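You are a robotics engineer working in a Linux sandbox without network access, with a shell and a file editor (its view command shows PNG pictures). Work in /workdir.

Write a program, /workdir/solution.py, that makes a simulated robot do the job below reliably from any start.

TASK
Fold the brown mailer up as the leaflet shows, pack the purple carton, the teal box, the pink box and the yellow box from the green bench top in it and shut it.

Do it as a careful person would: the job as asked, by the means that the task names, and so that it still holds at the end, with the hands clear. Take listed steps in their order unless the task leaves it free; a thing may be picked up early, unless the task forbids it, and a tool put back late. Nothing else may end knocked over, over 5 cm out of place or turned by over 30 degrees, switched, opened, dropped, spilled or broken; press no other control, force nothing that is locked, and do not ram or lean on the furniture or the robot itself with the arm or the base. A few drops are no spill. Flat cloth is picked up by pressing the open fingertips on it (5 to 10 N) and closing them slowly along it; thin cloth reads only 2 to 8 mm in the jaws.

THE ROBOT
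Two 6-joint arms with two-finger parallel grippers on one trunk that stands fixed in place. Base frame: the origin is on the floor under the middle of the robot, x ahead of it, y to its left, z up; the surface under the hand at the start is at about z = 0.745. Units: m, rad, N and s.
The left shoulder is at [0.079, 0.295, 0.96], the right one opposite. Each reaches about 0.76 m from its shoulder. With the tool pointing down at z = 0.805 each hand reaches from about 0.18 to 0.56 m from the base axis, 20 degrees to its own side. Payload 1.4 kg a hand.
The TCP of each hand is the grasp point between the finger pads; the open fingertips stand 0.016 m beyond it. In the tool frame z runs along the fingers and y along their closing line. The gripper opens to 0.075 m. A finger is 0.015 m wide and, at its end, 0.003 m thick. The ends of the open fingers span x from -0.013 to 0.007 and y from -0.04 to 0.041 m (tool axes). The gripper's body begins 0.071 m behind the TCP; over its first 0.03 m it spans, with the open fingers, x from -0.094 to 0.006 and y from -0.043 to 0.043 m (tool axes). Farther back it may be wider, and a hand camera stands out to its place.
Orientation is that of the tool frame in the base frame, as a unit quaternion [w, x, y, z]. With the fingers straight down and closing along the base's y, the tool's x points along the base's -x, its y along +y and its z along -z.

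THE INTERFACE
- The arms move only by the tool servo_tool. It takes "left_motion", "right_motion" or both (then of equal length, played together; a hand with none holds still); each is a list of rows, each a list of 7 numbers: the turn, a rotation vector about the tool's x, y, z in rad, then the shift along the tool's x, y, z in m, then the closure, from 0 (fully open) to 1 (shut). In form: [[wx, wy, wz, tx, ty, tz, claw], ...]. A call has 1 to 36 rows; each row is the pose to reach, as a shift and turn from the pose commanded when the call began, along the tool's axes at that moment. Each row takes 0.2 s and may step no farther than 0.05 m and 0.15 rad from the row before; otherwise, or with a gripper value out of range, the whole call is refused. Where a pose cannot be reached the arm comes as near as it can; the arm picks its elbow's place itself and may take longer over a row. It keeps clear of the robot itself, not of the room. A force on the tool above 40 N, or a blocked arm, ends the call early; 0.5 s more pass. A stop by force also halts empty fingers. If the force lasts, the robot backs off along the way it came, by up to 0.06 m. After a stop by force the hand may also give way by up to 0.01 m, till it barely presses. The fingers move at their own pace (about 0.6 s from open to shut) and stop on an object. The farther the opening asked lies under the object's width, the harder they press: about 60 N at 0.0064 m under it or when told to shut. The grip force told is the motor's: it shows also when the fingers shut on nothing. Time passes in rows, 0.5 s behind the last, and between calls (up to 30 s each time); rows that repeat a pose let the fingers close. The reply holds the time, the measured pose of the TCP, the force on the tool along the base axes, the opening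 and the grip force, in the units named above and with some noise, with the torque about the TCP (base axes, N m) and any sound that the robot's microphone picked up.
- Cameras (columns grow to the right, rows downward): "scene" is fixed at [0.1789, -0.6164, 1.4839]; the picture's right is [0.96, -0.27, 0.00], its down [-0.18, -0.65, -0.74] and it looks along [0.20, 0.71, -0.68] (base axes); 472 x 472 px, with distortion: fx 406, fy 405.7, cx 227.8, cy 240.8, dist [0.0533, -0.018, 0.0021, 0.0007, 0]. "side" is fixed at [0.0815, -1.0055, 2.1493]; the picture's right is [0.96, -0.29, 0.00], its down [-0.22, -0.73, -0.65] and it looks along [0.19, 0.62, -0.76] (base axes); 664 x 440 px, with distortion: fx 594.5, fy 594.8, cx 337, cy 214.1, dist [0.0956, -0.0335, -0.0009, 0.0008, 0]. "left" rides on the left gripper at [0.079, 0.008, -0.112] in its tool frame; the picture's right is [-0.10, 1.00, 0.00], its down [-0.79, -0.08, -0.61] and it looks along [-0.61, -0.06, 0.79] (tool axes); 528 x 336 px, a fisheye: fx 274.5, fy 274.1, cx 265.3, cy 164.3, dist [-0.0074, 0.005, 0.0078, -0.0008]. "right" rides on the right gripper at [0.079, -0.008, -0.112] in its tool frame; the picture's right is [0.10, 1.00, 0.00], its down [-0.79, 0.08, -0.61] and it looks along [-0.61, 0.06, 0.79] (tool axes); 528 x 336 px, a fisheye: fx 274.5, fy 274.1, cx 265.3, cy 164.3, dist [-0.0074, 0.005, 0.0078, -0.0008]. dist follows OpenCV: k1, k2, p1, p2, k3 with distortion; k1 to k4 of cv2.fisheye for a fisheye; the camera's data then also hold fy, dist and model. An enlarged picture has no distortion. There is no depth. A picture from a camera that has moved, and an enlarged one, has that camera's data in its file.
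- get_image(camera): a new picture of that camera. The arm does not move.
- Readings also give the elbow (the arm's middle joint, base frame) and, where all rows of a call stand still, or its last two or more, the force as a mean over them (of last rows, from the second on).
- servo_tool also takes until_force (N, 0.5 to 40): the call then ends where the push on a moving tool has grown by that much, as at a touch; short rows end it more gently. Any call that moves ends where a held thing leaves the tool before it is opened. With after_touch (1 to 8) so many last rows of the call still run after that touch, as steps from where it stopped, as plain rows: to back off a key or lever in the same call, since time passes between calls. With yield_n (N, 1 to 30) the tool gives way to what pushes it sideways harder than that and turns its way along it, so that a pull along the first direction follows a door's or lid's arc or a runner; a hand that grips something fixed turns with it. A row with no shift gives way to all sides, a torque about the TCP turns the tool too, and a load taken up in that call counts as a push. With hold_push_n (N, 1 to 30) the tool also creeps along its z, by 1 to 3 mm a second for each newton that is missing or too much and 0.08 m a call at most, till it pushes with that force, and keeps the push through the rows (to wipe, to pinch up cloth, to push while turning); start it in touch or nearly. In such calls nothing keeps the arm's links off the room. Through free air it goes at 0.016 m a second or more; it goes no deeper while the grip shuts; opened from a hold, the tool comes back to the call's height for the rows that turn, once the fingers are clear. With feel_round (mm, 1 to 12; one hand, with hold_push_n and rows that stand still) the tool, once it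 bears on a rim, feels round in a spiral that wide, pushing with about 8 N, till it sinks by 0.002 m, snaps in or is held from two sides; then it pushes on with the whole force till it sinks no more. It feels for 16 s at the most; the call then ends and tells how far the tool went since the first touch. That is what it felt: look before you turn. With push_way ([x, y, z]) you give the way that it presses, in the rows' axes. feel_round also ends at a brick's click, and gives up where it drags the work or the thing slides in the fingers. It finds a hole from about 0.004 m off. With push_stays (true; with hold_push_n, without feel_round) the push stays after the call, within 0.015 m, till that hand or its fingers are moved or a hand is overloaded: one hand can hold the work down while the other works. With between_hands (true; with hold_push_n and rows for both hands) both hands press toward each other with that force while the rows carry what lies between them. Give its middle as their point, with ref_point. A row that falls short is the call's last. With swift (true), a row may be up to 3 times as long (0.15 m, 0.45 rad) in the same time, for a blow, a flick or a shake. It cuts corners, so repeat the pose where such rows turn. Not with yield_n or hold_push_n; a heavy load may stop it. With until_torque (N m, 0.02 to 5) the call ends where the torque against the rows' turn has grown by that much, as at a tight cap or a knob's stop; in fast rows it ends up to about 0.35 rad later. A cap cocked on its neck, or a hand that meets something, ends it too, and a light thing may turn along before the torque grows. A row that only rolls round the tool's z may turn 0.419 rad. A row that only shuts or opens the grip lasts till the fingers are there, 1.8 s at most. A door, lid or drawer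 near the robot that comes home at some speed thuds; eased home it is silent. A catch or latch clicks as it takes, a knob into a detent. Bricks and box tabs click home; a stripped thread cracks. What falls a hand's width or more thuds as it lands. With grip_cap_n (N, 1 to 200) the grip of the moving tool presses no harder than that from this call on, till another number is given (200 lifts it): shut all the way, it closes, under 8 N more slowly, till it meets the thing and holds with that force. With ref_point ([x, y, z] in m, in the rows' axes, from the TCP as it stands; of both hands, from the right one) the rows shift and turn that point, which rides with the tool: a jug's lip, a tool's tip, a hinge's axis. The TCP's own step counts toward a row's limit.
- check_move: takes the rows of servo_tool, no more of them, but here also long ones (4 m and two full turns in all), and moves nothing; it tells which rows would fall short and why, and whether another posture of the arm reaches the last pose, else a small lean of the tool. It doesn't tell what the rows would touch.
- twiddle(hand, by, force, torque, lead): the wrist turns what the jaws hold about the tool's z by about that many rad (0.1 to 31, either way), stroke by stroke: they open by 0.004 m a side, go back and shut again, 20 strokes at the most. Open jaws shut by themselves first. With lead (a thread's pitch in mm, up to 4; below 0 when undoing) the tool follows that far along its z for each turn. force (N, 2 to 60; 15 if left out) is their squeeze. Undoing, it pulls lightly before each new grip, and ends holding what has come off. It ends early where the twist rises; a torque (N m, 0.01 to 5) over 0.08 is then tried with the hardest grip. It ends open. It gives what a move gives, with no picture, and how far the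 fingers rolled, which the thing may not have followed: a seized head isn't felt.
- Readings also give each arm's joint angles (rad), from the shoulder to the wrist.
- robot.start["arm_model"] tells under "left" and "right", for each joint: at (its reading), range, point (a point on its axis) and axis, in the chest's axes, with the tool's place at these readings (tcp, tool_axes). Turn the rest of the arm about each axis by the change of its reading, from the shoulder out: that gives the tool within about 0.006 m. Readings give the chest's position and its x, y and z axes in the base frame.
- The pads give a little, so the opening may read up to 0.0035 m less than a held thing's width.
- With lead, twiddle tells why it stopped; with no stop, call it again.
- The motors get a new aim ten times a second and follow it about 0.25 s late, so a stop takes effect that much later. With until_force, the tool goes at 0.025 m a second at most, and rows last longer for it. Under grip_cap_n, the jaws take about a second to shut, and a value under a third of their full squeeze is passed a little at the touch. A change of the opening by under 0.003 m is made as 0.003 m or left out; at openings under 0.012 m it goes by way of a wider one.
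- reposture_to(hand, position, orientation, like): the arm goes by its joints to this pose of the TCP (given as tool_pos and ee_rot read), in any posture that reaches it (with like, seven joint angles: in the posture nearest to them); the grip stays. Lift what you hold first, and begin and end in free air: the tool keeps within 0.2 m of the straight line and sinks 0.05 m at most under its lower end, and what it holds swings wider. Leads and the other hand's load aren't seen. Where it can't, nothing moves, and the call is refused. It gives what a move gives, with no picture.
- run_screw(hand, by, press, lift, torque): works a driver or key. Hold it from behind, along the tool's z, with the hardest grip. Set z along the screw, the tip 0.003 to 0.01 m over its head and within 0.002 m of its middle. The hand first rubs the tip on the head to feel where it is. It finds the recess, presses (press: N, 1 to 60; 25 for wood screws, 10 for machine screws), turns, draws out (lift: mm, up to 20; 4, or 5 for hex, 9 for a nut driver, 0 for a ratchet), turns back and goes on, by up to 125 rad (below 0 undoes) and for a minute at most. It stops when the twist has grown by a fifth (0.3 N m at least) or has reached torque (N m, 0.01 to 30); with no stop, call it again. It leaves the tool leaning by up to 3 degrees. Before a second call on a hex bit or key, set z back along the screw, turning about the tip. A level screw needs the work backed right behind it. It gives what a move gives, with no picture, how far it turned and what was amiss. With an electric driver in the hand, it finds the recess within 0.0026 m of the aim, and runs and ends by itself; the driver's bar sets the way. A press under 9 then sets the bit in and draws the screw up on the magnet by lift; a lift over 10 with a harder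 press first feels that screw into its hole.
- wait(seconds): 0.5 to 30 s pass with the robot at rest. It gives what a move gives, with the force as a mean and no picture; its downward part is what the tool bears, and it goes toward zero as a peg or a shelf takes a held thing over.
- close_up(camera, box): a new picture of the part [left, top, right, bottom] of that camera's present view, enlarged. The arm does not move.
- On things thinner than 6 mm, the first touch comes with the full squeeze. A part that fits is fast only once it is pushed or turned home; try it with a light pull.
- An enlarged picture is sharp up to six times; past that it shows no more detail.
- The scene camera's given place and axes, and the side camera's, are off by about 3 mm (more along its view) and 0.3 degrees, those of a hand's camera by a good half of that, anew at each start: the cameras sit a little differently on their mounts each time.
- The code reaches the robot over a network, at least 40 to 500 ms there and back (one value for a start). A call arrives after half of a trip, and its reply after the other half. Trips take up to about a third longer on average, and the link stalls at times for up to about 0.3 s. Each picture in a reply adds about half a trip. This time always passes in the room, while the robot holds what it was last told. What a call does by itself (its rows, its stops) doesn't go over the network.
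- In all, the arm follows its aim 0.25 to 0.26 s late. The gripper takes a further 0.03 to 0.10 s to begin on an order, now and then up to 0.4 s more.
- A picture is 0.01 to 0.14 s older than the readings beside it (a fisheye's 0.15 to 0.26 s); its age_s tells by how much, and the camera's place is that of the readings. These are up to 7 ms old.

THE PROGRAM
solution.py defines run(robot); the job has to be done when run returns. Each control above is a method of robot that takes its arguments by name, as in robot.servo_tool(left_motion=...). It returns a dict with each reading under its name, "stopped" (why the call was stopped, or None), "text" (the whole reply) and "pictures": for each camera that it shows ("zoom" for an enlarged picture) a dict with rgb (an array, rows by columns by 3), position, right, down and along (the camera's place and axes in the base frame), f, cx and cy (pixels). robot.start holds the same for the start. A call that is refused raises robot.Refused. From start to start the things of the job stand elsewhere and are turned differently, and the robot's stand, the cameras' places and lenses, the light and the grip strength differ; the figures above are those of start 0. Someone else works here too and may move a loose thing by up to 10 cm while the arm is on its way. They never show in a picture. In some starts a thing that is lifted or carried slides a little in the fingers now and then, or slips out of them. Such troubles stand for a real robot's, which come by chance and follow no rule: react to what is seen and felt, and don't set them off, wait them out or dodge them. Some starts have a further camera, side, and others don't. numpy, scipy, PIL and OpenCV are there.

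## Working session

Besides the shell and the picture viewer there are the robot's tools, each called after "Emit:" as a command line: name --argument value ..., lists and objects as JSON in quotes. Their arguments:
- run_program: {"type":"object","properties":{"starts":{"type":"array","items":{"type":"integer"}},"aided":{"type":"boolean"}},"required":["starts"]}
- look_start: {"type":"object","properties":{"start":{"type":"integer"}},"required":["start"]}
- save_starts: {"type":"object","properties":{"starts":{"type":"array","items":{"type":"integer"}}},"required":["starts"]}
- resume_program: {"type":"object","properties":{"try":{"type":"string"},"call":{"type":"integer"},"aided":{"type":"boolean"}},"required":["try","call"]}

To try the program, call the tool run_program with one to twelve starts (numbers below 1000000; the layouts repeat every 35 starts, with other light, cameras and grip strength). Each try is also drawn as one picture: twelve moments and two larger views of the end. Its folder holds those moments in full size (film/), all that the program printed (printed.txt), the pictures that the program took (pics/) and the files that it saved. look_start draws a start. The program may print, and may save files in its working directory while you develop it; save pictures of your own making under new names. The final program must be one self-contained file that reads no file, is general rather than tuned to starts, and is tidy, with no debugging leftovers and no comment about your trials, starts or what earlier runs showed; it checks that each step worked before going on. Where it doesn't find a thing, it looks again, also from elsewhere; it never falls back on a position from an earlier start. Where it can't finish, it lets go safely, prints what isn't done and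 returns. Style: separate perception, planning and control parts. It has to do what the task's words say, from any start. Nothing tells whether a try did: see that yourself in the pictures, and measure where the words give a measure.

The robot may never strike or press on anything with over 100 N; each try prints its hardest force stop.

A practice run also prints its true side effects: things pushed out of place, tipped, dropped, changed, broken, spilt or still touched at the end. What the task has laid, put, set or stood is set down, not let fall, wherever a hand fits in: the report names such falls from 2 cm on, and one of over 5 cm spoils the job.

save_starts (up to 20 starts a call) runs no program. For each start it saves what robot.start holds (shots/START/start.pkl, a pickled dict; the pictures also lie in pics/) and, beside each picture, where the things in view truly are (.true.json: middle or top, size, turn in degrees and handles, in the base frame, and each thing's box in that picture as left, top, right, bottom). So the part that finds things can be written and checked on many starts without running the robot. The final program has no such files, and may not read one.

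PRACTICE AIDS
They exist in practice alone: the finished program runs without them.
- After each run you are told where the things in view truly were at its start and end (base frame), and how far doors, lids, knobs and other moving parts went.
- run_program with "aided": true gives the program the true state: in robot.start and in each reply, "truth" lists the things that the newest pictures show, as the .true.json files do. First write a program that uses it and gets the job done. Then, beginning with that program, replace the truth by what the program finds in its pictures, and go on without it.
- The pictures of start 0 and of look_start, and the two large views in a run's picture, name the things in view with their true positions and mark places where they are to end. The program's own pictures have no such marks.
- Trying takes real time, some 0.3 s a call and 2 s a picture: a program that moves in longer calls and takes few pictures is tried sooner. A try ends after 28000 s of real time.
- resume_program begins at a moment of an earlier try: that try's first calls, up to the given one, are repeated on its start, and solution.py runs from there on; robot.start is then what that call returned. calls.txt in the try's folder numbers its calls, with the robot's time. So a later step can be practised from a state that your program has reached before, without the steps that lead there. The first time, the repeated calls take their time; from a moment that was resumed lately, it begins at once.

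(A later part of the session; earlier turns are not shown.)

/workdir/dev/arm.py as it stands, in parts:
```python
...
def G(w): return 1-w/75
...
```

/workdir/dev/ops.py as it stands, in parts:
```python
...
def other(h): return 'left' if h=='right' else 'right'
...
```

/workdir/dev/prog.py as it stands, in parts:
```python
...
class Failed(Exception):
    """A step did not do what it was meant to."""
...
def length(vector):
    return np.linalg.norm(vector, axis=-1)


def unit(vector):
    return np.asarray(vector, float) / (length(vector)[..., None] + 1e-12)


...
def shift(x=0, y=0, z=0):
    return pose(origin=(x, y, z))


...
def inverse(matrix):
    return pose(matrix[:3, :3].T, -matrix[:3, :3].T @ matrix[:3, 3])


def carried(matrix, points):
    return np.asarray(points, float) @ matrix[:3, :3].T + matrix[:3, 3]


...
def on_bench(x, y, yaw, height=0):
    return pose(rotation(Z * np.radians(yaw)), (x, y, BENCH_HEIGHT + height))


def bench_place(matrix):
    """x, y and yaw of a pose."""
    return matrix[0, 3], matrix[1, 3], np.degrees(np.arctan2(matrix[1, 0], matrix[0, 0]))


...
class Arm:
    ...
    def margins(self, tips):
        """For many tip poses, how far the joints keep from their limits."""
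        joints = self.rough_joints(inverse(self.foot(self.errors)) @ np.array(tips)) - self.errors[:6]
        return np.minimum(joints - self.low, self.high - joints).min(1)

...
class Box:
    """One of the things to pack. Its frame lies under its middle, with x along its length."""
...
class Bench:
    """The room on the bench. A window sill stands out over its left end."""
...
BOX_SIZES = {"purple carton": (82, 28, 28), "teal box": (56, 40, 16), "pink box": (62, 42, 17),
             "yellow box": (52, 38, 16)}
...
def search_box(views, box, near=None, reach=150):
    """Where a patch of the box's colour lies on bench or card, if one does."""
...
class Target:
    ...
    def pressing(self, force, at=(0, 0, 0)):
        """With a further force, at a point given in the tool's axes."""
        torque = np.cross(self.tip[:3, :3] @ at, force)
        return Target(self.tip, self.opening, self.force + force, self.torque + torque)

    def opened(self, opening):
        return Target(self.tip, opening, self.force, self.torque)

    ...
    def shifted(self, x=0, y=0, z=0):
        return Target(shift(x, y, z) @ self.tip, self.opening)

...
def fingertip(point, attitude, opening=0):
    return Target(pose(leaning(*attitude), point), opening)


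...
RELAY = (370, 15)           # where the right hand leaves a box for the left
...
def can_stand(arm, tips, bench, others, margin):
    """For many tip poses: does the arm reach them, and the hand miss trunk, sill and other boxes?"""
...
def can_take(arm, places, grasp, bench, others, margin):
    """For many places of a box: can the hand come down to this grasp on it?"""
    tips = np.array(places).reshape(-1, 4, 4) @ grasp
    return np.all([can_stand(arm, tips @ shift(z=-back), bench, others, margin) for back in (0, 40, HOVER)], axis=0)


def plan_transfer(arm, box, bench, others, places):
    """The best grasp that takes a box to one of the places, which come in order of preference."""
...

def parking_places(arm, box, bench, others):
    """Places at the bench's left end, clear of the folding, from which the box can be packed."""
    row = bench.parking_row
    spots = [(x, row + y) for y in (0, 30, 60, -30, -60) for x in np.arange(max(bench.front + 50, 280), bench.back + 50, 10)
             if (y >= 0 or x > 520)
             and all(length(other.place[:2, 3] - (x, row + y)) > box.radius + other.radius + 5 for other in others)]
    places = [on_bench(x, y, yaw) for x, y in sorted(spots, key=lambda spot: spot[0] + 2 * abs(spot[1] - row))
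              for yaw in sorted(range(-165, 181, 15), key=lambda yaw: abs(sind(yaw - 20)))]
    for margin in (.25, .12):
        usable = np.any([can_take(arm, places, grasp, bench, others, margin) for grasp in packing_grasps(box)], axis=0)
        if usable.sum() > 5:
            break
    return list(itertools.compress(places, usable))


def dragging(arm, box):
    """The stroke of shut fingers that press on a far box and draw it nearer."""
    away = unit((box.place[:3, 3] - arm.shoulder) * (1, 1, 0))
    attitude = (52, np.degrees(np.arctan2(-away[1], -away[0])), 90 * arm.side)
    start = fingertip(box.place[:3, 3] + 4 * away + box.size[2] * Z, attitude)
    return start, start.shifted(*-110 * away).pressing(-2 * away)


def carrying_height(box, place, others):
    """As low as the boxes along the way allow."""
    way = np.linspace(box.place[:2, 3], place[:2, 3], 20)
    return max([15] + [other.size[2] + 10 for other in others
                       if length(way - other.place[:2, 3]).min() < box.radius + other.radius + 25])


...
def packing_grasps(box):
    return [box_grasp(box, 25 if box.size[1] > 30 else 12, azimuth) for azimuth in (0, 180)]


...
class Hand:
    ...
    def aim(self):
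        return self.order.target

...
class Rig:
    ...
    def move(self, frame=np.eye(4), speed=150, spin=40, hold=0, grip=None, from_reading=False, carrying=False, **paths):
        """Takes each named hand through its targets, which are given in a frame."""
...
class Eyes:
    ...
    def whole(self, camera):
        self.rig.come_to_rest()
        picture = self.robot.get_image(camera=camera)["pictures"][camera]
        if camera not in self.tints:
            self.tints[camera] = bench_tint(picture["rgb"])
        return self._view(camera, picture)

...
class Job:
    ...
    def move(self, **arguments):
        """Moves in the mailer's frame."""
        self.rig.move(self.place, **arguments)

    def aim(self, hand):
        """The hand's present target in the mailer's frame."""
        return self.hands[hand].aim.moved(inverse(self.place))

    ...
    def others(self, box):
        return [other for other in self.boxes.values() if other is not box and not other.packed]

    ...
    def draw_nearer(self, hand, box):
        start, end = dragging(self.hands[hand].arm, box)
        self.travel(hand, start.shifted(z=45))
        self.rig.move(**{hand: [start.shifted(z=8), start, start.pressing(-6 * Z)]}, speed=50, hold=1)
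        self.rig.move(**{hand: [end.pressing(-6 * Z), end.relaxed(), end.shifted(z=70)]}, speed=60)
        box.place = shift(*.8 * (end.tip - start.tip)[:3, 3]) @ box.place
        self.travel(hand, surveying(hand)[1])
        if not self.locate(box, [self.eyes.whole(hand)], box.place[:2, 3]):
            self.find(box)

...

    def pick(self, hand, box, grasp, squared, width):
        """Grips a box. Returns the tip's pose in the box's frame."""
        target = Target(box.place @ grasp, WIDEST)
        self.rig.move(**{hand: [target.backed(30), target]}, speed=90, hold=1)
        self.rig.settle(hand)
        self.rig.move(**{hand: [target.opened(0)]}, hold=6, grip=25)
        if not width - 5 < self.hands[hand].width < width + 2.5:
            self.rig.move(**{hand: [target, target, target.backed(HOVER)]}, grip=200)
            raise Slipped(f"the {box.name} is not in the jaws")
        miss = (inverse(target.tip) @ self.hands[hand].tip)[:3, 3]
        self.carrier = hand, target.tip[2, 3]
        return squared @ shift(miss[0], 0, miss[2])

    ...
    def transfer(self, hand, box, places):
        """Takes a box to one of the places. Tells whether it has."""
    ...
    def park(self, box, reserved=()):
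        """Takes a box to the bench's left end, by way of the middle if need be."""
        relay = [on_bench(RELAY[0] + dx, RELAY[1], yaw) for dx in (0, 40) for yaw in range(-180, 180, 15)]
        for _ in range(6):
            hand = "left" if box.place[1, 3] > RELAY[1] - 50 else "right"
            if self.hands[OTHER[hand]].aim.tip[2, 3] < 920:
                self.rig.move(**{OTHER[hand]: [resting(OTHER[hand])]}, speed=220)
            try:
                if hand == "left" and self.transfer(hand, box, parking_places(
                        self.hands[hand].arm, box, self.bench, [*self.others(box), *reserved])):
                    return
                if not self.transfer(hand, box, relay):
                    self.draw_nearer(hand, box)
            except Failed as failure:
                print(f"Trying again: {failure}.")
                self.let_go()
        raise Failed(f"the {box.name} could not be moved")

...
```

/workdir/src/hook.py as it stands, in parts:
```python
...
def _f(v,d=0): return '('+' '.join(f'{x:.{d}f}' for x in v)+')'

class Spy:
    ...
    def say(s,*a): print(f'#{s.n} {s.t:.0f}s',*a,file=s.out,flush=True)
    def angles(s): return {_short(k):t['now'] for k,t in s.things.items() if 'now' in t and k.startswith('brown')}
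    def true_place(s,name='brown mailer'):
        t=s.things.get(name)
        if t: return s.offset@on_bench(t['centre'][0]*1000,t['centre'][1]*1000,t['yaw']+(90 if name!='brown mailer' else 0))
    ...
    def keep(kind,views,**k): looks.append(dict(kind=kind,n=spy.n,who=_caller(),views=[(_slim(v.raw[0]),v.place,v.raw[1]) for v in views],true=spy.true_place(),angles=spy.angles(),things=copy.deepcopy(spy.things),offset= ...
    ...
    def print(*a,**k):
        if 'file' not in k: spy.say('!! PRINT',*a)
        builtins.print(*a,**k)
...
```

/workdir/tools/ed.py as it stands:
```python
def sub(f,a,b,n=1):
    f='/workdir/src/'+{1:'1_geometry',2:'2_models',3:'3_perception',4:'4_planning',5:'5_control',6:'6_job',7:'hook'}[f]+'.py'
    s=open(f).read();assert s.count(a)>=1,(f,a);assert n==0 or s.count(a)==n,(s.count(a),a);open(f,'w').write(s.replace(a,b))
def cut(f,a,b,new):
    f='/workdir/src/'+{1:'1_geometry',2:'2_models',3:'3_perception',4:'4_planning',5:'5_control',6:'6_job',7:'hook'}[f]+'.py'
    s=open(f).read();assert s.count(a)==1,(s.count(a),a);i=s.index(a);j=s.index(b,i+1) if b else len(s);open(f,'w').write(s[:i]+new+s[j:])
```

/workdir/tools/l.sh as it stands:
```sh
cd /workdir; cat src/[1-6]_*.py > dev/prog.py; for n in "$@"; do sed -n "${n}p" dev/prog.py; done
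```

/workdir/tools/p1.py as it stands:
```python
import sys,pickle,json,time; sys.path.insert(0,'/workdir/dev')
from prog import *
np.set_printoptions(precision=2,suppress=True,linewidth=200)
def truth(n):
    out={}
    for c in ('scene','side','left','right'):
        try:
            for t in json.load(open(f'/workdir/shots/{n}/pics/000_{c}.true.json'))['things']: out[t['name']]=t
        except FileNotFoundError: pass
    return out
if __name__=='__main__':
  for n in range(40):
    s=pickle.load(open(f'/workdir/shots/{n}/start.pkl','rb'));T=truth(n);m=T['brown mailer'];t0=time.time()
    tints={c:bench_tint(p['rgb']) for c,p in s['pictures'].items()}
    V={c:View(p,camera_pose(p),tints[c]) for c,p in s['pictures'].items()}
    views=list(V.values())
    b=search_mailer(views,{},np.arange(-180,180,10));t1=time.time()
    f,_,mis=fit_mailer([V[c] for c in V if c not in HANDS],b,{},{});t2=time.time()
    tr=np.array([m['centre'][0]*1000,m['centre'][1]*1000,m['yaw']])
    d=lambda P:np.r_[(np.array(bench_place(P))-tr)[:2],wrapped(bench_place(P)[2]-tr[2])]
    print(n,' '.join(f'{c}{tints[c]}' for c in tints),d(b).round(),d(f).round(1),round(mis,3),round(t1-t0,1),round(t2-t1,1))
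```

```bash
cd /workdir; cat src/5_control.py; cat tools/q.py; cat tools/build.sh
```

```text
# ======================================================================================
# Control
# ======================================================================================

class Slipped(Failed):
    """What a hand carried has left it."""


class Order:
    """What is commanded to one hand in one row, and what that is meant to bring about."""

    def __init__(self, target, tcp, ordered, planned, way):
        self.target, self.tcp, self.ordered, self.planned, self.way = target, tcp, ordered, planned, way


class Hand:
    """One arm's state. Its soft joints are commanded beyond their aim, by friction and load."""

    STIFFNESS = np.array([80e3, 80e3, 80e3, 10e3, 10e3, 10e3])      # N mm / rad
    LAG_RISING = np.array([8, 23, 15, 22, 18, 20]) / 1000           # rad
    LAG_FALLING = np.array([6, 29, 20, 27, 20, 20]) / 1000

    def __init__(self, name, start):
        self.name, self.arm = name, Arm(name, start)
        self.read(start)
        self.sent, self.adrift = self.tcp, True
        self.give_up()

    def read(self, reply):
        w, *xyz = reply[f"{self.name}_ee_rot"]
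        self.tcp = pose(Rotation.from_quat([*xyz, w]).as_matrix(), np.array(reply[f"{self.name}_tool_pos"]) * 1000)
        self.joints = np.array(reply[f"{self.name}_joint angles"])[JOINTS]
        self.width = reply[f"{self.name}_grip_width"] * 1000

    def give_up(self):
        """Takes where the hand is as its aim."""
        target = Target(self.arm.true_tip(self.joints), min(self.width, WIDEST))
        self.order = Order(target, self.sent, self.joints, self.joints, np.zeros(6))

    @property
    def aim(self):
        return self.order.target

    @property
    def lag(self):
        return self.order.ordered - self.joints

    @property
    def links(self):
        return self.joints - self.arm.unread(self.lag)

    @property
    def tip(self):
        return self.arm.true_tip(self.links)

    def softness(self, way):
        """How far the tip gives for each newton along a direction."""
        torques = self.arm.torques(self.order.planned, way, np.zeros(3))
        return (1 + Arm.GIVE) * (torques ** 2 / self.STIFFNESS).sum()

    def orders(self, targets, from_reading):
        way, last, orders = self.order.way.copy(), (self.links if from_reading else self.order.planned).copy(), []
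        for target in targets:
            joints = self.arm.joints_for(target.tip)
            moving = np.abs(joints - last) > .002
            way[moving], last[moving] = np.sign(joints - last)[moving], joints[moving]
            lag = way * np.where(way > 0, self.LAG_RISING, self.LAG_FALLING)
            lag += self.arm.torques(joints, target.force, target.torque) / self.STIFFNESS
            ordered = np.clip(joints + lag + self.arm.unread(lag), self.arm.low + .02, self.arm.high - .02)
            orders.append(Order(target, self.arm.chain(ordered)[0] @ inverse(TIP), ordered, joints, way.copy()))
        return orders

    def row(self, order):
        step = inverse(self.sent) @ order.tcp
        closure = float(np.clip(1 - order.target.opening / WIDEST, 0, 1))
        return [*rotation_vector(step).tolist(), *(step[:3, 3] / 1000).tolist(), closure]


class Rig:
    """Plays paths of targets on the robot."""

    ROW_TIME, MOST_ROWS = 0.2, 36

    def __init__(self, robot):
        self.robot, self.clicks, self.still = robot, 0, False
        self.hands = {name: Hand(name, robot.start) for name in HANDS}

    def move(self, frame=np.eye(4), speed=150, spin=40, hold=0, grip=None, from_reading=False, carrying=False, **paths):
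        """Takes each named hand through its targets, which are given in a frame."""
        current = {name: self.hands[name].aim for name in paths}
        steps = {name: [] for name in paths}
        last = max(len(path) for path in paths.values()) - 1
        for index in range(last + 1):
            wanted = {name: path[min(index, len(path) - 1)].moved(frame) for name, path in paths.items()}
            count = 1
            for name, target in wanted.items():
                target.opening = current[name].opening if target.opening is None else target.opening
                distance, angle = apart(current[name].tip, target.tip)
                seconds = max(distance / speed, angle / spin, length(target.force - current[name].force) / 30)
                count = max(count, int(np.ceil(seconds / self.ROW_TIME - 1e-6)))
            shares = np.arange(1, count + 1) / count
            if hold and index == last and count > 2 and speed >= 130:       # eased, so that the arm does not swing
                shares = np.insert(shares, -1, 1 - .3 / count)
            for name in paths:
                steps[name] += [current[name].toward(wanted[name], share) for share in shares]
            current = wanted
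        orders = [self.hands[name].orders(steps[name], from_reading) for name in paths]
        rows = [dict(zip(paths, row)) for row in zip(*orders)]
        self.still = False
        self._play(rows + rows[-1:] * hold, {} if grip is None else {"grip_cap_n": grip}, carrying)

    def settle(self, name):
        """Takes out what friction has left of a hand's error in free air."""
        for _ in range(2):
            if apart(self.hands[name].tip, self.hands[name].aim.tip)[0] > 2:
                self.move(**{name: [self.hands[name].aim]}, from_reading=True, hold=1)

    def wait(self, seconds):
        self._read(self.robot.wait(seconds=seconds))

    def _anchor(self, hand):
        """Rows are steps from the commanded pose, which a stop blurs: commands that pose outright."""
        *xyz, w = Rotation.from_matrix(hand.sent[:3, :3]).as_quat().tolist()
        try:
            reply = self.robot.reposture_to(hand=hand.name, position=(hand.sent[:3, 3] / 1000).tolist(),
                                            orientation=[w, *xyz], like=np.insert(hand.joints, 2, 0).tolist())
        except self.robot.Refused:
            return
        self._read(reply)
        hand.adrift, self.still = bool(reply["stopped"]), False

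    def come_to_rest(self):
        """Waits until the hands have stopped swinging."""
        for hand in self.hands.values():
            if hand.adrift and hand.aim.tip[2, 3] > 900:
                self._anchor(hand)
        for _ in range(0 if self.still else 3):
            before = [hand.tcp for hand in self.hands.values()]
            self.wait(.5)
            if all(apart(tcp, hand.tcp)[0] < 1 for tcp, hand in zip(before, self.hands.values())):
                break
        self.still = True

    def _read(self, reply):
        self.clicks += str(reply.get("heard")).count("click")
        for hand in self.hands.values():
            hand.read(reply)

    def _within_limits(self, rows):
        """Puts rows in between where a step is longer than the robot allows."""
        last, result = {name: hand.sent for name, hand in self.hands.items()}, []
        for row in rows:
            count = int(np.max([np.divide(apart(last[name], row[name].tcp), (49, 8.4)) for name in row])) + 1
            result += [{name: Order(order.target, between(last[name], order.tcp, (k + 1) / count), order.ordered,
                                    order.planned, order.way) for name, order in row.items()} for k in range(count)]
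            last = {name: order.tcp for name, order in row.items()}
        return result

    def _play(self, rows, options, carrying):
        rows, jolts = self._within_limits(rows), 0
        while rows:
            batch, rows = rows[:self.MOST_ROWS], rows[self.MOST_ROWS:]
            before = {name: hand.order for name, hand in self.hands.items()}
            motions = {f"{name}_motion": [self.hands[name].row(row[name]) for row in batch] for name in batch[0]}
            reply = self.robot.servo_tool(**motions, **options)
            self._read(reply)
            for name, order in batch[-1].items():
                self.hands[name].order, self.hands[name].sent = order, order.tcp
            stop, short = reply["stopped"] or "", re.search(r"out of reach.*?row (\d+)", reply["text"])
            if not stop and not short:
                continue
            for hand in self.hands.values():
                hand.sent, hand.adrift = hand.tcp, True
                self._anchor(hand)
            # A jolt on a hand that stands still, or card that gives way in its jaws, is no reason to give up.
            found = re.search(r"row (\d+) \((\w+) hand", stop)
            done, name = (int(found[1]), found[2]) if found else (int(short[1]) if short else len(batch), HANDS[0])
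            lately = [row.get(name, before[name]).target.tip for row in [before, *batch][:done + 1][-4:]]
            jolts += 1
            jolted = "force" in stop and apart(lately[0], lately[-1])[0] < 6
            if jolts > 3 or not (jolted or not stop or "left the tool" in stop and not carrying):
                for hand in self.hands.values():
                    hand.give_up()
                raise Slipped(stop) if "left the tool" in stop else Failed(stop or "an arm fell short")
            idle = {name: order for name, order in before.items() if name not in batch[0]}
            rows = self._within_limits([{**row, **idle} for row in batch[min(done, len(batch)) - 1:] + rows])


class Eyes:
    """Takes pictures, and gives them the true poses of their cameras."""

    def __init__(self, rig):
        self.rig, self.robot, self.hands = rig, rig.robot, rig.hands
        pictures = self.robot.start["pictures"]
        self.lenses = {name: Lens(picture) for name, picture in pictures.items()}
        self.seats = {name: inverse(self._bearer(name)) @ camera_pose(picture) for name, picture in pictures.items()}
        self.fixed = {name: np.eye(4) for name in pictures if name not in HANDS}
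        self.tints = {}

    def _bearer(self, camera):
        return self.hands[camera].tcp @ TIP if camera in HANDS else np.eye(4)

    def _correction(self, camera):
        if camera not in HANDS:
            return self.fixed[camera]
        hand = self.hands[camera]
        return hand.tip @ hand.arm.mount(hand.arm.errors) @ inverse(self._bearer(camera))

    def _view(self, camera, picture):
        return View(picture, self._correction(camera) @ camera_pose(picture), self.tints[camera])

    def whole(self, camera):
        self.rig.come_to_rest()
        picture = self.robot.get_image(camera=camera)["pictures"][camera]
        if camera not in self.tints:
            self.tints[camera] = bench_tint(picture["rgb"])
        return self._view(camera, picture)

    def close(self, camera, points):
        """An enlarged view of some points."""
        self.rig.come_to_rest()
        lens = self.lenses[camera]
        place = self._correction(camera) @ self._bearer(camera) @ self.seats[camera]
        pixels = lens.project(carried(inverse(place), points))
        size = np.array([lens.width, lens.height])
        margin = 30 * lens.focal[0] / length(points.mean(0) - place[:3, 3])
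        low = np.clip(pixels.min(0) - margin, 0, size - 60)
        high = np.clip(pixels.max(0) + margin, low + 60, size)
        box = [int(value) for value in (*low, *high)]
        return self._view(camera, self.robot.close_up(camera=camera, box=box)["pictures"]["zoom"])


import sys,pickle; sys.path.insert(0,'/workdir/dev')
from prog import *
import prog
np.set_printoptions(precision=2,suppress=True,linewidth=200)
S=pickle.load(open('/workdir/shots/0/start.pkl','rb'));A={h:Arm(h,S) for h in HANDS}
def show(h,W,ts):
    q,m=A[h].rough_joints(np.array([W@t.tip for t in ts])),A[h].margins([W@t.tip for t in ts])
    for t,a,b in zip(ts,q,m): print((W@t.tip)[:3,3].round(),a,round(b,2))
import rig as OLD
from arm import Kin
KIN={h:Kin(S['arm_model'][h]) for h in HANDS}
def stats(h,ts,W=np.eye(4)):
    q,m=A[h].rough_joints(np.array([W@t.tip for t in ts])),A[h].margins([W@t.tip for t in ts])
    body=min(OLD.body_gap(KIN[h],a,(t.opening or 0)/1000) for a,t in zip(q,ts))
    low=min(((lambda p,r:((p[:,2]-r)*1000-745)[np.r_[0:18,23:len(p)]].min())(*OLD.hull(KIN[h],a,0))) for a in q)
    return f'm {m.min():.2f}@{m.argmin()} body {body:.0f} low {low:.0f}'
def arms(L,R,W=np.eye(4)):
    q={h:A[h].rough_joints(np.array([W@t.tip for t in ts])) for h,ts in (('left',L),('right',R))}
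    n=max(len(L),len(R))
    return round(min(OLD.clearance(KIN,{h:q[h][min(i,len(q[h])-1)] for h in HANDS},{'left':(L[min(i,len(L)-1)].opening or 0)/1000,'right':(R[min(i,len(R)-1)].opening or 0)/1000}) for i in range(n)))
cd /workdir; cat src/[1-6]_*.py > dev/prog.py
if [ "$1" = final ]; then cp dev/prog.py solution.py; else (cat dev/prog.py; echo; echo "HOOK=dict($1)"; cat src/hook.py) > solution.py; fi
```

```bash
cd /workdir; grep -n "^def \|^class " src/3_perception.py; sed -n '/^def search_box/,$p' src/3_perception.py; sed -n '/^class Box/,$p' src/2_models.py
```

```text
10:def tint_of(rgb):
15:def bench_tint(rgb):
25:def sample(image, pixels, outside=0.0):
33:def camera_pose(picture):
38:class Lens:
63:class View:
106:class Overlap:
129:def climb(score, start, steps, halvings):
150:def bench_grid(xs, ys):
154:def search_mailer(views, angles, yaws):
169:def fit_mailer(views, place, angles, unsure):
208:def aim_camera(view, blank):
222:def fit_camera(view, blank, place, looseness):
257:def top_view(views, colours, grid):
262:def measure_bench(views):
272:def search_box(views, box, near=None, reach=150):
285:def fit_box(views, box, point, height):
def search_box(views, box, near=None, reach=150):
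    """Where a patch of the box's colour lies on bench or card, if one does."""
    xs, ys = np.arange(120, 840, 3), np.arange(-600, 700, 3)
    if near is not None:
        xs, ys = near[0] + np.arange(-reach - 60, reach + 60, 3), near[1] + np.arange(-reach - 60, reach + 60, 3)
    grid = bench_grid(xs, ys)
    colour = cv2.GaussianBlur(top_view(views, [box.colour], grid + Z * box.size[2] * .8), (0, 0), 6)
    ground = cv2.blur(top_view(views, ["bench", "card"], grid), (41, 41))
    score = colour * np.clip(4 * ground - .6, 0, 1)
    row, column = np.unravel_index(score.argmax(), score.shape)
    return grid[row, column] if score[row, column] > .04 else None


def fit_box(views, box, point, height):
    """The place of a box near a point, or None where its outline does not fit there."""
    evidence = [view.box_evidence(box) for view in views]
    overlaps = [Overlap(view, image, point, .7) for view, image in zip(views, evidence)]

    def score(values):
        corners = carried(on_bench(*values, height), box.corners)
        return sum(overlap.score(corners) for overlap in overlaps)

    trials = itertools.product(point[0] + np.arange(-36, 37, 12), point[1] + np.arange(-36, 37, 12), (0, 45, 90, 135))
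    rough = [climb(score, trial, (6, 6, 12), 1) for trial in sorted(trials, key=score)[-5:]]
    place = on_bench(*climb(score, max(rough, key=score), (2, 2, 4), 3), height)
    inside = carried(place, np.array(list(itertools.product(np.linspace(-.48, .48, 13), np.linspace(-.48, .48, 9),
                                                            (.2, .95)))) * box.size)
    pixels = [view.project(inside) for view in views]
    own = max(sample(view.share[box.colour], where).mean() for view, where in zip(views, pixels))
    match = max(sample(image, where, -1).mean() for image, where in zip(evidence, pixels))
    return place if own > .08 and match > .2 else None
class Box:
    """One of the things to pack. Its frame lies under its middle, with x along its length."""

    def __init__(self, name, size):
        self.name, self.size = name, np.array(size, float)
        self.colour = name.split()[0]
        self.radius = length(self.size[:2]) / 2
        self.corners = np.array(list(itertools.product((-.5, .5), (-.5, .5), (0, 1)))) * self.size
        self.place = None
        self.packed = False


class Bench:
    """The room on the bench. A window sill stands out over its left end."""

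    SILL_DEPTH, SILL_UNDERSIDE = 62, 855

    def __init__(self, front, back, left):
        self.front, self.back, self.left = front, back, left
        aside = float(np.clip(left - 570, -100, 0))
        self.parking_row = 440 + aside
        # Where the mailer lies for each job. At first it is turned, so that its lid keeps clear of the leaflet.
        self.for_front = on_bench(np.clip(back - 265, 372, 385), 40 + aside / 3, -42)
        self.for_back = on_bench(np.clip(back - 265, 372, 385), 40 + aside, -42)
        self.for_ears = on_bench(373, 0, -90)
        self.for_right_side = on_bench(395, 0, -90)
        self.for_left_side = on_bench(395, aside, -90)
        self.for_packing = on_bench(387, 0, -90)
        self.for_lid = on_bench(404, 0, -90)


BOX_SIZES = {"purple carton": (82, 28, 28), "teal box": (56, 40, 16), "pink box": (62, 42, 17),
             "yellow box": (52, 38, 16)}
```

```bash
cd /workdir; cat src/hook.py; ls runs | tail -30
```

```text
import os, pickle, sys, time, traceback, copy

def _short(k):
    k=k.replace('brown mailer ','').replace('wall top','top').replace(' wall','').replace('lid wing','wing').replace('tuck flap','tuck')
    return k
def _tiny(k): return k.replace('right ','R').replace('left ','L').replace('front ear','fe').replace('back ear','be').replace('front','f').replace('back','b')
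def _f(v,d=0): return '('+' '.join(f'{x:.{d}f}' for x in v)+')'

class Spy:
    def __init__(s,robot):
        s.r,s.n,s.start,s.Refused,s.things,s.t=robot,0,robot.start,robot.Refused,{},0
        s.out=open('log.txt','w');s.take(robot.start);s.shown={};s.offset=np.eye(4);s.pics=[];s.fric=[]
    def take(s,r):
        s.t=r.get('t',s.t);s.last=r
        if r.get('truth') is not None:
            s.fresh={t['name'] for t in r['truth']}
            for t in r['truth']: s.things[t['name']]=t
    def __getattr__(s,name):
        def call(**k):
            try: r=getattr(s.r,name)(**k)
            except s.Refused as e: s.say('!! refused',name,e);raise
            s.n+=1;s.take(r)
            if r.get('stopped') or 'out of reach' in r['text'] or r.get('heard'):
                s.say('!!' if not r.get('heard') or r.get('stopped') else '..',*[l for l in r['text'].split('\n') if not l.startswith(('t:','left_','right_','left joint','right joint','chest','stops so far'))])
            return r
        return call
    def say(s,*a): print(f'#{s.n} {s.t:.0f}s',*a,file=s.out,flush=True)
    def angles(s): return {_short(k):t['now'] for k,t in s.things.items() if 'now' in t and k.startswith('brown')}
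    def true_place(s,name='brown mailer'):
        t=s.things.get(name)
        if t: return s.offset@on_bench(t['centre'][0]*1000,t['centre'][1]*1000,t['yaw']+(90 if name!='brown mailer' else 0))
    def news(s):
        out=[]
        for k,v in s.angles().items():
            if abs(v-s.shown.get(k,0))>=(1 if k in('front','back') and 85<v<95 else 2): s.shown[k]=v;out.append(f'{_tiny(k)}={v:.0f}')
        for k in ('brown mailer',*BOX_SIZES):
            t=s.things.get(k)
            if t:
                v=np.r_[np.array(t['centre'])*1000-[0,0,745],t['yaw'],t.get('tilt',0)]
                if k[0]!='b' and 'brown mailer' in s.things and s.angles().get('left inner',0)>80:
                    m=s.things['brown mailer'];w=bench_place(inverse(on_bench(m['centre'][0]*1000,m['centre'][1]*1000,m['yaw']))@on_bench(v[0],v[1],v[3]+90))
                    if abs(w[0])<150: v[:2]=w[:2];v[3]=wrapped(w[2],90)
                if np.abs(v-s.shown.get(k,999)).max()>=3: s.shown[k]=v;out.append(('M' if k[0]=='b' else k[:2])+_f(v))
        return ' '.join(out)

def _caller():
    f=sys._getframe(2);names=[]
    while f and len(names)<2:
        if isinstance(f.f_locals.get('self'),Job) and f.f_code.co_name not in('move','until','attempt','look','pick','locate') and f.f_code.co_name[0] not in '<_': names.append(f.f_code.co_name)
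        f=f.f_back
    return names[0] if names else '?'

def _slim(p): return {**{k:v for k,v in p.items() if k!='rgb'},'png':cv2.imencode('.png',p['rgb'])[1]}

def run(robot):
    spy=Spy(robot);resume=HOOK.get('resume');states={};looks=[]
    if resume:
        first,st=pickle.load(open(f'/workdir/runs/{resume[0]}/states.pkl','rb'));st=st[resume[1]];spy.start=first;spy.n=resume[1]
    first=spy.start
    job=Job(spy);rig=job.rig
    if resume:
        for h,hand in job.hands.items():
            hand.read(robot.start);e,hand.sent,(tip,op,F,M),rest=st['hands'][h];hand.arm.errors=e;hand.adrift=False;hand.order=Order(Target(tip,op,F,M),*rest)
        for k,v in st['job'].items(): setattr(job,k,v)
        job.bench=st['bench'] and Bench(*st['bench'])
        for k,v in st['boxes'].items(): job.boxes[k].__dict__.update(v)
        job.eyes.fixed,job.eyes.tints,spy.offset=st['fixed'],st['tints'],st['offset'];spy.things={**st['things'],**spy.things}
    def save(step):
        states[spy.n]=copy.deepcopy(dict(step=step,hands={h:(x.arm.errors,x.sent,(x.aim.tip,x.aim.opening,x.aim.force,x.aim.torque),(x.order.tcp,x.order.ordered,x.order.planned,x.order.way)) for h,x in job.hands.items()},
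            bench=job.bench and (job.bench.front,job.bench.back,job.bench.left),job={k:v for k,v in job.__dict__.items() if k not in('rig','hands','eyes','boxes','bench') and not callable(v)},boxes={k:b.__dict__ for k,b in job.boxes.items()},fixed=job.eyes.fixed,tints=job.eyes.tints,offset=spy.offset,things=spy.things))
    def dump():
        pickle.dump((first,states),open('states.pkl','wb'));pickle.dump(looks,open('looks.pkl','wb'));pickle.dump(spy.fric,open('fric.pkl','wb'))
    move0=rig.move
    def move(frame=np.eye(4),**k):
        try: move0(frame,**k)
        except Failed as e: spy.say('!! failed',_caller(),e);raise
        L=[];W=job.place if job.place is not None else np.eye(4)
        for h in HANDS:
            if h in k:
                x=job.hands[h];T,A=inverse(W)@x.tip,inverse(W)@x.aim.tip;F=W[:3,:3].T@x.aim.force;r=np.degrees(rotation_vector(T@inverse(A)))
                L.append(f"{h[0]}{_f(A[:3,3])}e{_f((T-A)[:3,3])}"+(f'r{_f(r)}' if length(r)>3 else '')+(f'F{_f(F)}' if length(F)>.5 else '')+(f'w{x.width:.1f}' if abs(x.width-x.aim.opening)>1.5 else '')+('R'+_f(spy.last[h+'_wrist_force']) if length(np.array(spy.last[h+'_wrist_force']))>22 else ''))
                if length(F)<.01: spy.fric.append((h,x.order.way.copy(),x.order.ordered-x.joints,x.joints,k.get('hold',0),_caller()))
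        spy.say(_caller(),*L,'|',spy.news())
    rig.move=move
    init0=View.__init__
    def init(v,picture,place,tint): init0(v,picture,place,tint);v.raw=(picture,tint)
    View.__init__=init
    def keep(kind,views,**k): looks.append(dict(kind=kind,n=spy.n,who=_caller(),views=[(_slim(v.raw[0]),v.place,v.raw[1]) for v in views],true=spy.true_place(),angles=spy.angles(),things=copy.deepcopy(spy.things),offset=spy.offset,**copy.deepcopy(k)))
    G=globals();fit0=G['fit_mailer']
    def fit(views,place,angles,unsure,*a,**k):
        t=time.process_time();out=fit0(views,place,angles,unsure,*a,**k);t=time.process_time()-t;keep('mailer',views,place=place,given=angles,unsure=unsure,out=out)
        p,a,mis=out;T=spy.true_place();TA=spy.angles()
        if T is None:
            spy.say('LOOK',_caller(),_f(bench_place(p)),' '.join(f'{_tiny(k)}={a[k]:.0f}' for k in unsure),f'mis {mis:.3f}');return out
        d=bench_place(inverse(T)@p);bad=[k for k in unsure if k in TA and abs(a[k]-TA[k])>10];off=length(np.array(d[:2]))>6 or abs(d[2])>3.5
        spy.say('LOOK',_caller(),'d'+_f(d,1),' '.join(f'{_tiny(k)}={a[k]:.0f}/{TA.get(k,np.nan):.0f}' for k in unsure),f'mis {mis:.3f} {t:.1f}s','!! OFF' if (bad or off) and job.bench is not None else '')
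        if HOOK.get('fix') and job.bench is not None and (bad or off or mis>.05): return (T if off else p),{**a,**{k:TA[k] for k in bad}},0
        return out
    G['fit_mailer']=fit
    cam0=G['fit_camera']
    def cam(view,blank,place,*a):
        out=cam0(view,blank,place,*a);keep('camera',[view],blank=blank,place=place,out=out)
        spy.say('CAM',None if out is None else _f(apart(view.place,out),1));return out
    G['fit_camera']=cam
    bench0=G['measure_bench']
    def bench(views):
        out=bench0(views);keep('bench',views);spy.say('BENCH',_f((out.front,out.back,out.left)));return out
    G['measure_bench']=bench
    cal0=job.calibrate
    def cal():
        ok=cal0();T=spy.true_place()
        if T is not None: spy.offset=job.place@inverse(T)@spy.offset
        spy.say('CAL',ok,'' if T is None else _f(bench_place(inverse(T)@job.place),1),*[_f(x.arm.errors/Arm.ERROR_SIZES,1) for x in job.hands.values()]);return ok
    job.calibrate=cal
    acal0=Arm.calibrate
    def acal(a,S):
        m=acal0(a,S)
        if len(S)>=7: spy.say('ARM',a.side,_f(m,1))
        return m
    Arm.calibrate=acal
    loc0=job.locate
    def locate(box,views,near=None):
        was=box.place;ok=loc0(box,views,near);T=spy.true_place(box.name);keep('box',views,name=box.name,near=near,out=box.place if ok else None,mailer=job.place)
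        d=None if T is None or not ok else bench_place(inverse(T)@box.place);d=d and (d[0],d[1],wrapped(d[2],180))
        off=T is not None and (not ok or length(np.array(d[:2]))>7 or abs(d[2])>8)
        spy.say('BOX',box.colour,ok,_f(bench_place(box.place)) if ok else '','d'+_f(d,1) if d else '','!! OFF' if off else '')
        if off and HOOK.get('fix') and box.name in spy.fresh: box.place=on_bench(*bench_place(T),job.ground_at(T[:3,3]));return True
        return ok
    job.locate=locate
    look0=job.look
    def look(*a,**k):
        look0(*a,**k);save('look')
    job.look=look
    global print
    import builtins
    def print(*a,**k):
        if 'file' not in k: spy.say('!! PRINT',*a)
        builtins.print(*a,**k)
    try:
        if HOOK.get('script'): exec(HOOK['script'],dict(G,job=job,spy=spy,rig=rig));return
        steps=job.steps()[HOOK.get('first',0):HOOK.get('last',99)]
        for name,step in steps:
            save(name);dump();spy.say('== STEP',name,'|',spy.news())
            try: step()
            except (Failed,robot.Refused) as e:
                print(f'Stopped in {name}: {e}');save('failed');job.let_go();break
        else: save('end');spy.say('== END',spy.news(),{_tiny(k):round(v) for k,v in spy.angles().items()})
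    except Exception:
        print(traceback.format_exc())
    finally: dump()
076_start8
076_start9
077_start20
078_start20
079_start20
080_start20
081_start10
081_start12
081_start15
081_start16
081_start18
081_start2
081_start22
081_start23
081_start26
081_start27
081_start32
081_start5
082_start11
082_start13
082_start17
082_start28
082_start29
082_start30
082_start31
082_start33
082_start34
082_start35
082_start4
082_start6
```

```bash
cd /workdir; grep -n "self.side\|^SIDE\|self.shoulder" src/*.py; cat tools/ed.py; cat > /tmp/e1.py <<'EOF'
import sys; sys.path.insert(0,'tools')
from ed import *
cut(4,'def dragging(arm, box):','def carrying_height','''def stopovers(box, others, blank_flat):
    """Places where a box can be put down, to be taken in another way or by the other hand."""
    spots = [RELAY, (RELAY[0] + 40, RELAY[1])] if blank_flat else sorted(
        itertools.product(range(300, 561, 30), range(320, 461, 35)), key=lambda spot: length(np.subtract(spot, 400)))
    return [on_bench(*spot, yaw) for spot in spots if blank_flat or is_free(spot, box, others)
            for yaw in range(-180, 180, 15)]


def dragging(arm, box, bench):
    """The stroke of shut fingers that press on a box out of the jaws' reach and draw it to a handier place."""
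    way = (arm.shoulder + 300 * X - box.place[:3, 3]) * (1, 1, 0)
    way *= min(1, 110 / length(way))
    homeward = arm.shoulder - box.place[:3, 3]
    for lean, turn, roll in itertools.product((52, 40, 25, 10, -10, -25), (0, -30, 30), (90 * arm.side, 180)):
        attitude = (lean, np.degrees(np.arctan2(homeward[1], homeward[0])) + turn, roll)
        start = fingertip(box.place[:3, 3] - 4 * unit(way) + box.size[2] * Z, attitude)
        tips = np.array([shift(*offset) @ start.tip for offset in (45 * Z, 0 * way, way, way + 70 * Z)])
        if can_stand(arm, tips, bench, [], .06).all():
            return start, start.shifted(*way).pressing(2 * unit(way))
    raise Failed(f"the {box.name} is out of reach")


''')
sub(4,'''def parking_places(arm, box, bench, others):''','''def is_free(spot, box, others):
    return all(length(other.place[:2, 3] - spot) > box.radius + other.radius + 5 for other in others)


def parking_places(arm, box, bench, others):''')
sub(4,'''np.arange(max(bench.front + 50, 280), bench.back + 50, 10)
             if (y >= 0 or x > 520)
             and all(length(other.place[:2, 3] - (x, row + y)) > box.radius + other.radius + 5 for other in others)]''','''np.arange(max(bench.front + 50, 300), bench.back + 50, 10)
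             if (y >= 0 or x > 520) and is_free((x, row + y), box, others)]''')
sub(6,'dragging(self.hands[hand].arm, box)','dragging(self.hands[hand].arm, box, self.bench)')
sub(6,'''        relay = [on_bench(RELAY[0] + dx, RELAY[1], yaw) for dx in (0, 40) for yaw in range(-180, 180, 15)]
''','')
sub(6,'''if not self.transfer(hand, box, relay):''','''if not self.transfer(hand, box, stopovers(box, self.others(box), self.angles["back"] < 30)):''')
sub(6,'by way of the middle if need be','with a stopover if need be')
sub(6,'''        self.rig.move(**{hand: [target.opened(0)]}, hold=6, grip=25)
        if not width - 5''','''        if self.between_jaws(hand, box):
            self.rig.move(**{hand: [target.opened(0)]}, hold=6, grip=25)
        if not width - 5''')
sub(6,'''    def pick(self, hand''','''    def between_jaws(self, hand, box):
        """Tells whether the open fingers have got down on both sides of the box's middle."""
        if (self.hands[hand].tip - self.hands[hand].aim.tip)[2, 3] > 7.5:
            return False
        point = search_box([self.eyes.whole(hand)], box, box.place[:2, 3])
        return point is not None and length(point[:2] - box.place[:2, 3]) < 25

    def pick(self, hand''')
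EOF
python3 /tmp/e1.py; sh tools/build.sh "fix=0"
cat > /tmp/m.py <<'EOF'
import sys; sys.path[:0]=['tools','dev']
from q import *
import time
bench=Bench(215,690,600)
for name in ('purple carton','teal box'):
  print(name)
  for y in range(540,300,-40):
    row=''
    for x in range(200,700,40):
        cell=''
        for yaw in (20,110):
            b=Box(name,BOX_SIZES[name]);b.place=on_bench(x,y,yaw);arm=A['left']
            if any(can_take(arm,[b.place],g,bench,[],.06)[0] for g in packing_grasps(b)): c='.'
            elif plan_transfer(arm,b,bench,[],parking_places(arm,b,bench,[])): c='p'
            elif plan_transfer(arm,b,bench,[],stopovers(b,[],False)): c='s'
            else:
                try: dragging(arm,b,bench);c='d'
                except Failed: c='X'
            cell+=c
        row+=cell+' '
    print(y,row,flush=True)
EOF
time python3 /tmp/m.py
```

```text
src/2_models.py:7:SIDE = {"left": -1, "right": 1}         # along the mailer's x when it faces the robot
src/2_models.py:26:        self.side = SIDE[hand]
src/2_models.py:34:        self.shoulder = np.append(self.points[0, :2], self.points[1, 2])
src/2_models.py:99:        wrist = tips[:, :3, 3] + axes @ (-43, 0, -182.3) - self.shoulder
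src/2_models.py:111:        return np.column_stack([self.side * swing, lift, bend + crank, pitch - lift - bend - crank + np.pi / 2,
src/2_models.py:112:                                np.pi / 2 - self.side * sideways, self.side * roll])
src/4_planning.py:322:SIDE_GRIP, SIDE_LEAN = -14, 25      # so far to the front and so leaning, the hand's body misses the lid
def sub(f,a,b,n=1):
    f='/workdir/src/'+{1:'1_geometry',2:'2_models',3:'3_perception',4:'4_planning',5:'5_control',6:'6_job',7:'hook'}[f]+'.py'
    s=open(f).read();assert s.count(a)>=1,(f,a);assert n==0 or s.count(a)==n,(s.count(a),a);open(f,'w').write(s.replace(a,b))
def cut(f,a,b,new):
    f='/workdir/src/'+{1:'1_geometry',2:'2_models',3:'3_perception',4:'4_planning',5:'5_control',6:'6_job',7:'hook'}[f]+'.py'
    s=open(f).read();assert s.count(a)==1,(s.count(a),a);i=s.index(a);j=s.index(b,i+1) if b else len(s);open(f,'w').write(s[:i]+new+s[j:])
purple carton
540 XX XX XX dd dd dd dd dd dd dd dd dd XX 
500 XX Xp dp dp dp dp dp dp dp dd dd dd dd 
460 XX dp dp .p .p .p .p .p .p .d pd pd pd 
420 pd pp p. .. .. .. .. .. .. .p pd pd pd 
380 pd pp p. .. .. .. .. .. .. .. pd pd pd 
340 pd pp p. .. .. .. .. .. .. .. pp pd pd 
teal box
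540 XX XX XX dd dd dd dd dd dd dd dd dd XX 
500 XX pp pp pp pp pp pp pp dp dd dd dd dd 
460 XX pp p. p. .. .. .. .. .. .p .p pp pp 
420 pd pp p. p. .. .. .. .. .. .p .p .p pp 
380 pp pp p. p. .. .. .. .. .. .p .p .p pp 
340 pp pp p. p. .. .. .. .. .. .. .p .p pp 
real	0m57.134s
user	0m55.004s
sys	0m1.324s
```

```bash
cd /workdir; grep -h BENCH runs/08[12]*/log.txt | awk '{print $4,$5,$6}' | tr '\n' ' '; cat > /tmp/m.py <<'EOF'
import sys; sys.path[:0]=['tools','dev']
from q import *
arm=A['left'];print(arm.low,arm.high)
bench=Bench(215,690,700)
for x,y in ((200,460),(200,500),(240,500),(240,540),(280,540),(680,540)):
    b=Box('purple carton',BOX_SIZES['purple carton']);b.place=on_bench(x,y,20)
    way = (arm.shoulder + 300 * X - b.place[:3, 3]) * (1, 1, 0); way *= min(1, 110 / length(way))
    h=arm.shoulder-b.place[:3,3];out=[]
    for lean,turn,roll in itertools.product((52,40,25,10,-10,-25),(0,-30,30,-60,60,-90,90),(-90,180,90)):
        st=fingertip(b.place[:3,3]+28*Z,(lean,np.degrees(np.arctan2(h[1],h[0]))+turn,roll))
        tips=np.array([shift(*o)@st.tip for o in (45*Z,0*way,way,way+70*Z)])
        m=arm.margins(tips).min()
        if m>.06: out.append((lean,turn,roll,round(m,2),bool(can_stand(arm,tips,Bench(215,690,600),[],.06).all())))
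    print(x,y,out[:12])
EOF
python3 /tmp/m.py
```

```text
(225 735 545) (290 785 540) (285 780 540) (145 630 640) (180 670 500) (235 735 540) (280 785 490) (145 625 590) (148 630 550) (145 625 600) (155 645 585) (145 630 535) (230 730 700) (180 680 595) (290 780 645) (240 735 645) (285 780 640) (190 685 640) (240 730 640) (185 675 650) (180 660 585) (180 680 630) (180 675 640) (200 685 590) [-2.5831 -1.5359  0.4    -1.5359  0.0349 -2.0595] [3.0194 2.0595 3.0543 1.5359 3.1067 2.0595]
200 460 [(52, 30, -90, np.float64(0.1), False), (52, -60, 90, np.float64(0.17), False), (52, 60, -90, np.float64(0.41), False), (52, -90, 90, np.float64(0.49), False), (52, 90, -90, np.float64(0.08), False), (40, 30, -90, np.float64(0.15), False), (40, -60, 180, np.float64(0.14), False), (40, -60, 90, np.float64(0.22), False), (40, 60, -90, np.float64(0.52), False), (40, 60, 180, np.float64(0.08), False), (40, -90, 90, np.float64(0.6), False), (40, 90, -90, np.float64(0.26), False)]
200 500 [(52, 30, -90, np.float64(0.17), False), (52, -60, 90, np.float64(0.21), False), (52, 60, -90, np.float64(0.44), False), (52, -90, 90, np.float64(0.46), False), (52, 90, -90, np.float64(0.08), False), (40, 30, -90, np.float64(0.23), False), (40, 30, 180, np.float64(0.16), False), (40, -60, 180, np.float64(0.17), False), (40, -60, 90, np.float64(0.26), False), (40, 60, -90, np.float64(0.57), False), (40, 60, 180, np.float64(0.13), False), (40, -90, 180, np.float64(0.07), False)]
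240 500 [(52, 30, -90, np.float64(0.23), False), (52, 30, 180, np.float64(0.1), False), (52, -60, 180, np.float64(0.14), False), (52, -60, 90, np.float64(0.29), False), (52, 60, -90, np.float64(0.47), False), (52, -90, 90, np.float64(0.44), False), (40, 0, 180, np.float64(0.15), False), (40, -30, 180, np.float64(0.12), False), (40, 30, -90, np.float64(0.31), False), (40, 30, 180, np.float64(0.25), False), (40, -60, 180, np.float64(0.26), False), (40, -60, 90, np.float64(0.35), False)]
240 540 [(52, 30, -90, np.float64(0.32), False), (52, 30, 180, np.float64(0.22), False), (52, -60, 180, np.float64(0.2), False), (52, -60, 90, np.float64(0.36), False), (52, 60, -90, np.float64(0.51), False), (52, -90, 90, np.float64(0.4), False), (52, 90, -90, np.float64(0.06), False), (40, 0, -90, np.float64(0.15), False), (40, 0, 180, np.float64(0.2), False), (40, -30, 180, np.float64(0.16), False), (40, -30, 90, np.float64(0.09), False), (40, 30, -90, np.float64(0.42), False)]
280 540 [(52, 0, -90, np.float64(0.1), False), (52, 0, 180, np.float64(0.09), False), (52, 30, -90, np.float64(0.41), False), (52, 30, 180, np.float64(0.31), False), (52, -60, 180, np.float64(0.29), False), (52, -60, 90, np.float64(0.45), False), (52, 60, -90, np.float64(0.54), True), (52, 60, 180, np.float64(0.14), False), (52, -90, 90, np.float64(0.35), False), (40, 0, -90, np.float64(0.25), False), (40, 0, 180, np.float64(0.27), False), (40, -30, 180, np.float64(0.24), False)]
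680 540 [(52, 0, -90, np.float64(0.54), False), (52, 0, 180, np.float64(0.67), False), (52, 0, 90, np.float64(0.51), False), (52, -30, -90, np.float64(0.1), False), (52, -30, 180, np.float64(0.4), False), (52, -30, 90, np.float64(0.32), False), (52, 30, -90, np.float64(0.32), True), (52, 30, 180, np.float64(0.4), False), (40, 0, -90, np.float64(0.54), False), (40, 0, 90, np.float64(0.51), False)]
```

```bash
cd /workdir; sed -n '/def body_gap/,/^def /p' dev/rig.py | head -40; grep -n -i "BODY\|trunk" dev/rig.py | head
```

```text
def body_gap(k,q,w):
    p,r=hull(k,q,w);e=np.maximum(p[:,[0,2]]-[.175,.885],0);d=(np.linalg.norm(e,axis=1)-r).min()
    return 1000*min(d,(np.linalg.norm(p[18:]-k.P[1],axis=1)-r[18:]-.075).min())
52:            bd=min(body_gap(s.kin[h],q,.075*(1-e[1])) for e,q in zip(out[h],QC[h]))
55:            if bd<0: s.say('!! body',tag,h,round(bd))
108:def body_gap(k,q,w):
```

View /workdir/start0/pics/000_side.png

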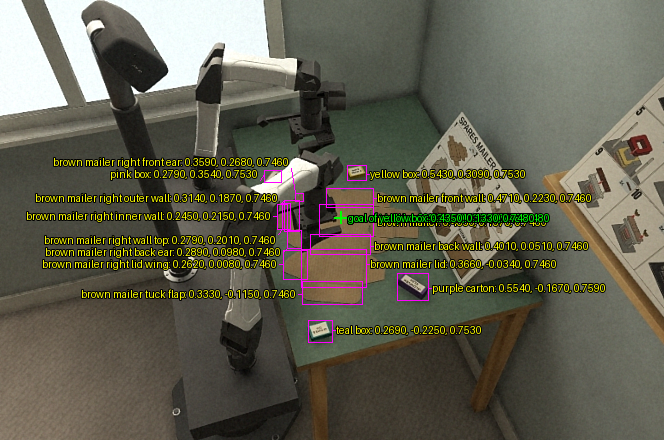

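```bash
cd /workdir; sed -i 's/if m>.06: out/if m>.06 and can_stand(arm,tips,Bench(215,690,600),[],.06).all(): out/; s/round(m,2)/float(round(m,2))/' /tmp/m.py; python3 /tmp/m.py
```

```text
[-2.5831 -1.5359  0.4    -1.5359  0.0349 -2.0595] [3.0194 2.0595 3.0543 1.5359 3.1067 2.0595]
200 460 [(-10, -60, 180, 0.57, True), (-25, -60, 180, 0.34, True)]
200 500 []
240 500 [(40, 60, 180, 0.21, True), (-25, -90, 180, 0.47, True)]
240 540 []
280 540 [(52, 60, -90, 0.54, True)]
680 540 [(52, 30, -90, 0.32, True)]
```

```bash
cd /workdir; cat > /tmp/e1.py <<'EOF'
import sys; sys.path.insert(0,'tools')
from ed import *
sub(4,'''    for lean, turn, roll in itertools.product((52, 40, 25, 10, -10, -25), (0, -30, 30), (90 * arm.side, 180)):''','''    for turn, lean, roll in itertools.product((0, -30, 30, -60, 60, -90, 90), (52, 40, 25, 10, -10, -25),
                                              (90 * arm.side, 180)):''')
sub(7,'''    look0=job.look
''','''    bj0,sb0=job.between_jaws,G['search_box']
    def bj(hand,box):
        got=[]
        def sb(views,b,*a):
            p=sb0(views,b,*a);got.append(p);keep('jaws',views,name=b.name,near=b.place,out=p);return p
        G['search_box']=sb
        try: ok=bj0(hand,box)
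        finally: G['search_box']=sb0
        T=spy.true_place(box.name)
        spy.say('JAWS',box.colour,ok,'seen',_f(carried(inverse(box.place),got[0])[:2]) if got and got[0] is not None else got,'true','' if T is None else _f(bench_place(inverse(box.place)@T)),'' if ok else '!! NOT')
        return ok
    job.between_jaws=bj
    look0=job.look
''')
EOF
python3 /tmp/e1.py; sh tools/build.sh "fix=0"; sh tools/l.sh; timeout 500 python3 -u tools/dry2.py 7 14 30 2>&1 | tail -30
```

```text
                  ~~~~~~~~~^^^^^^^^^^^^^^^^^^^^^^^^^^^^^^^^^^
  File "/workdir/tools/dry2.py", line 76, in pick
    s.robot.said.append(f'{box.name[:2]}{hand[0].upper()}');return super().pick(hand,box,grasp,squared,0)
                                                                   ~~~~~~~~~~~~^^^^^^^^^^^^^^^^^^^^^^^^^^
  File "/workdir/dev/prog.py", line 1633, in pick
    if self.between_jaws(hand, box):
       ~~~~~~~~~~~~~~~~~^^^^^^^^^^^
  File "/workdir/dev/prog.py", line 1625, in between_jaws
    point = search_box([self.eyes.whole(hand)], box, box.place[:2, 3])
  File "/workdir/dev/prog.py", line 669, in search_box
    colour = cv2.GaussianBlur(top_view(views, [box.colour], grid + Z * box.size[2] * .8), (0, 0), 6)
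                              ~~~~~~~~^^^^^^^^^^^^^^^^^^^^^^^^^^^^^^^^^^^^^^^^^^^^^^^^^^
  File "/workdir/dev/prog.py", line 650, in top_view
    return np.max([sample(sum(view.share[name] for name in colours), view.project(grid)) for view in views], axis=0)
                          ~~~^^^^^^^^^^^^^^^^^^^^^^^^^^^^^^^^^^^^^^
  File "/workdir/dev/prog.py", line 650, in <genexpr>
    return np.max([sample(sum(view.share[name] for name in colours), view.project(grid)) for view in views], axis=0)
                              ^^^^^^^^^^
AttributeError: 'NoneType' object has no attribute 'share'
"""

The above exception was the direct cause of the following exception:

Traceback (most recent call last):
  File "/workdir/tools/dry2.py", line 109, in <module>
    for n,ts,calls,err,bench,said,warn in Pool(2).imap(one,[int(a) for a in sys.argv[1:]] or range(35)):
                                          ~~~~~~~~~~~~^^^^^^^^^^^^^^^^^^^^^^^^^^^^^^^^^^^^^^^^^^^^^^^^^
AttributeError: 'NoneType' object has no attribute 'share'
```

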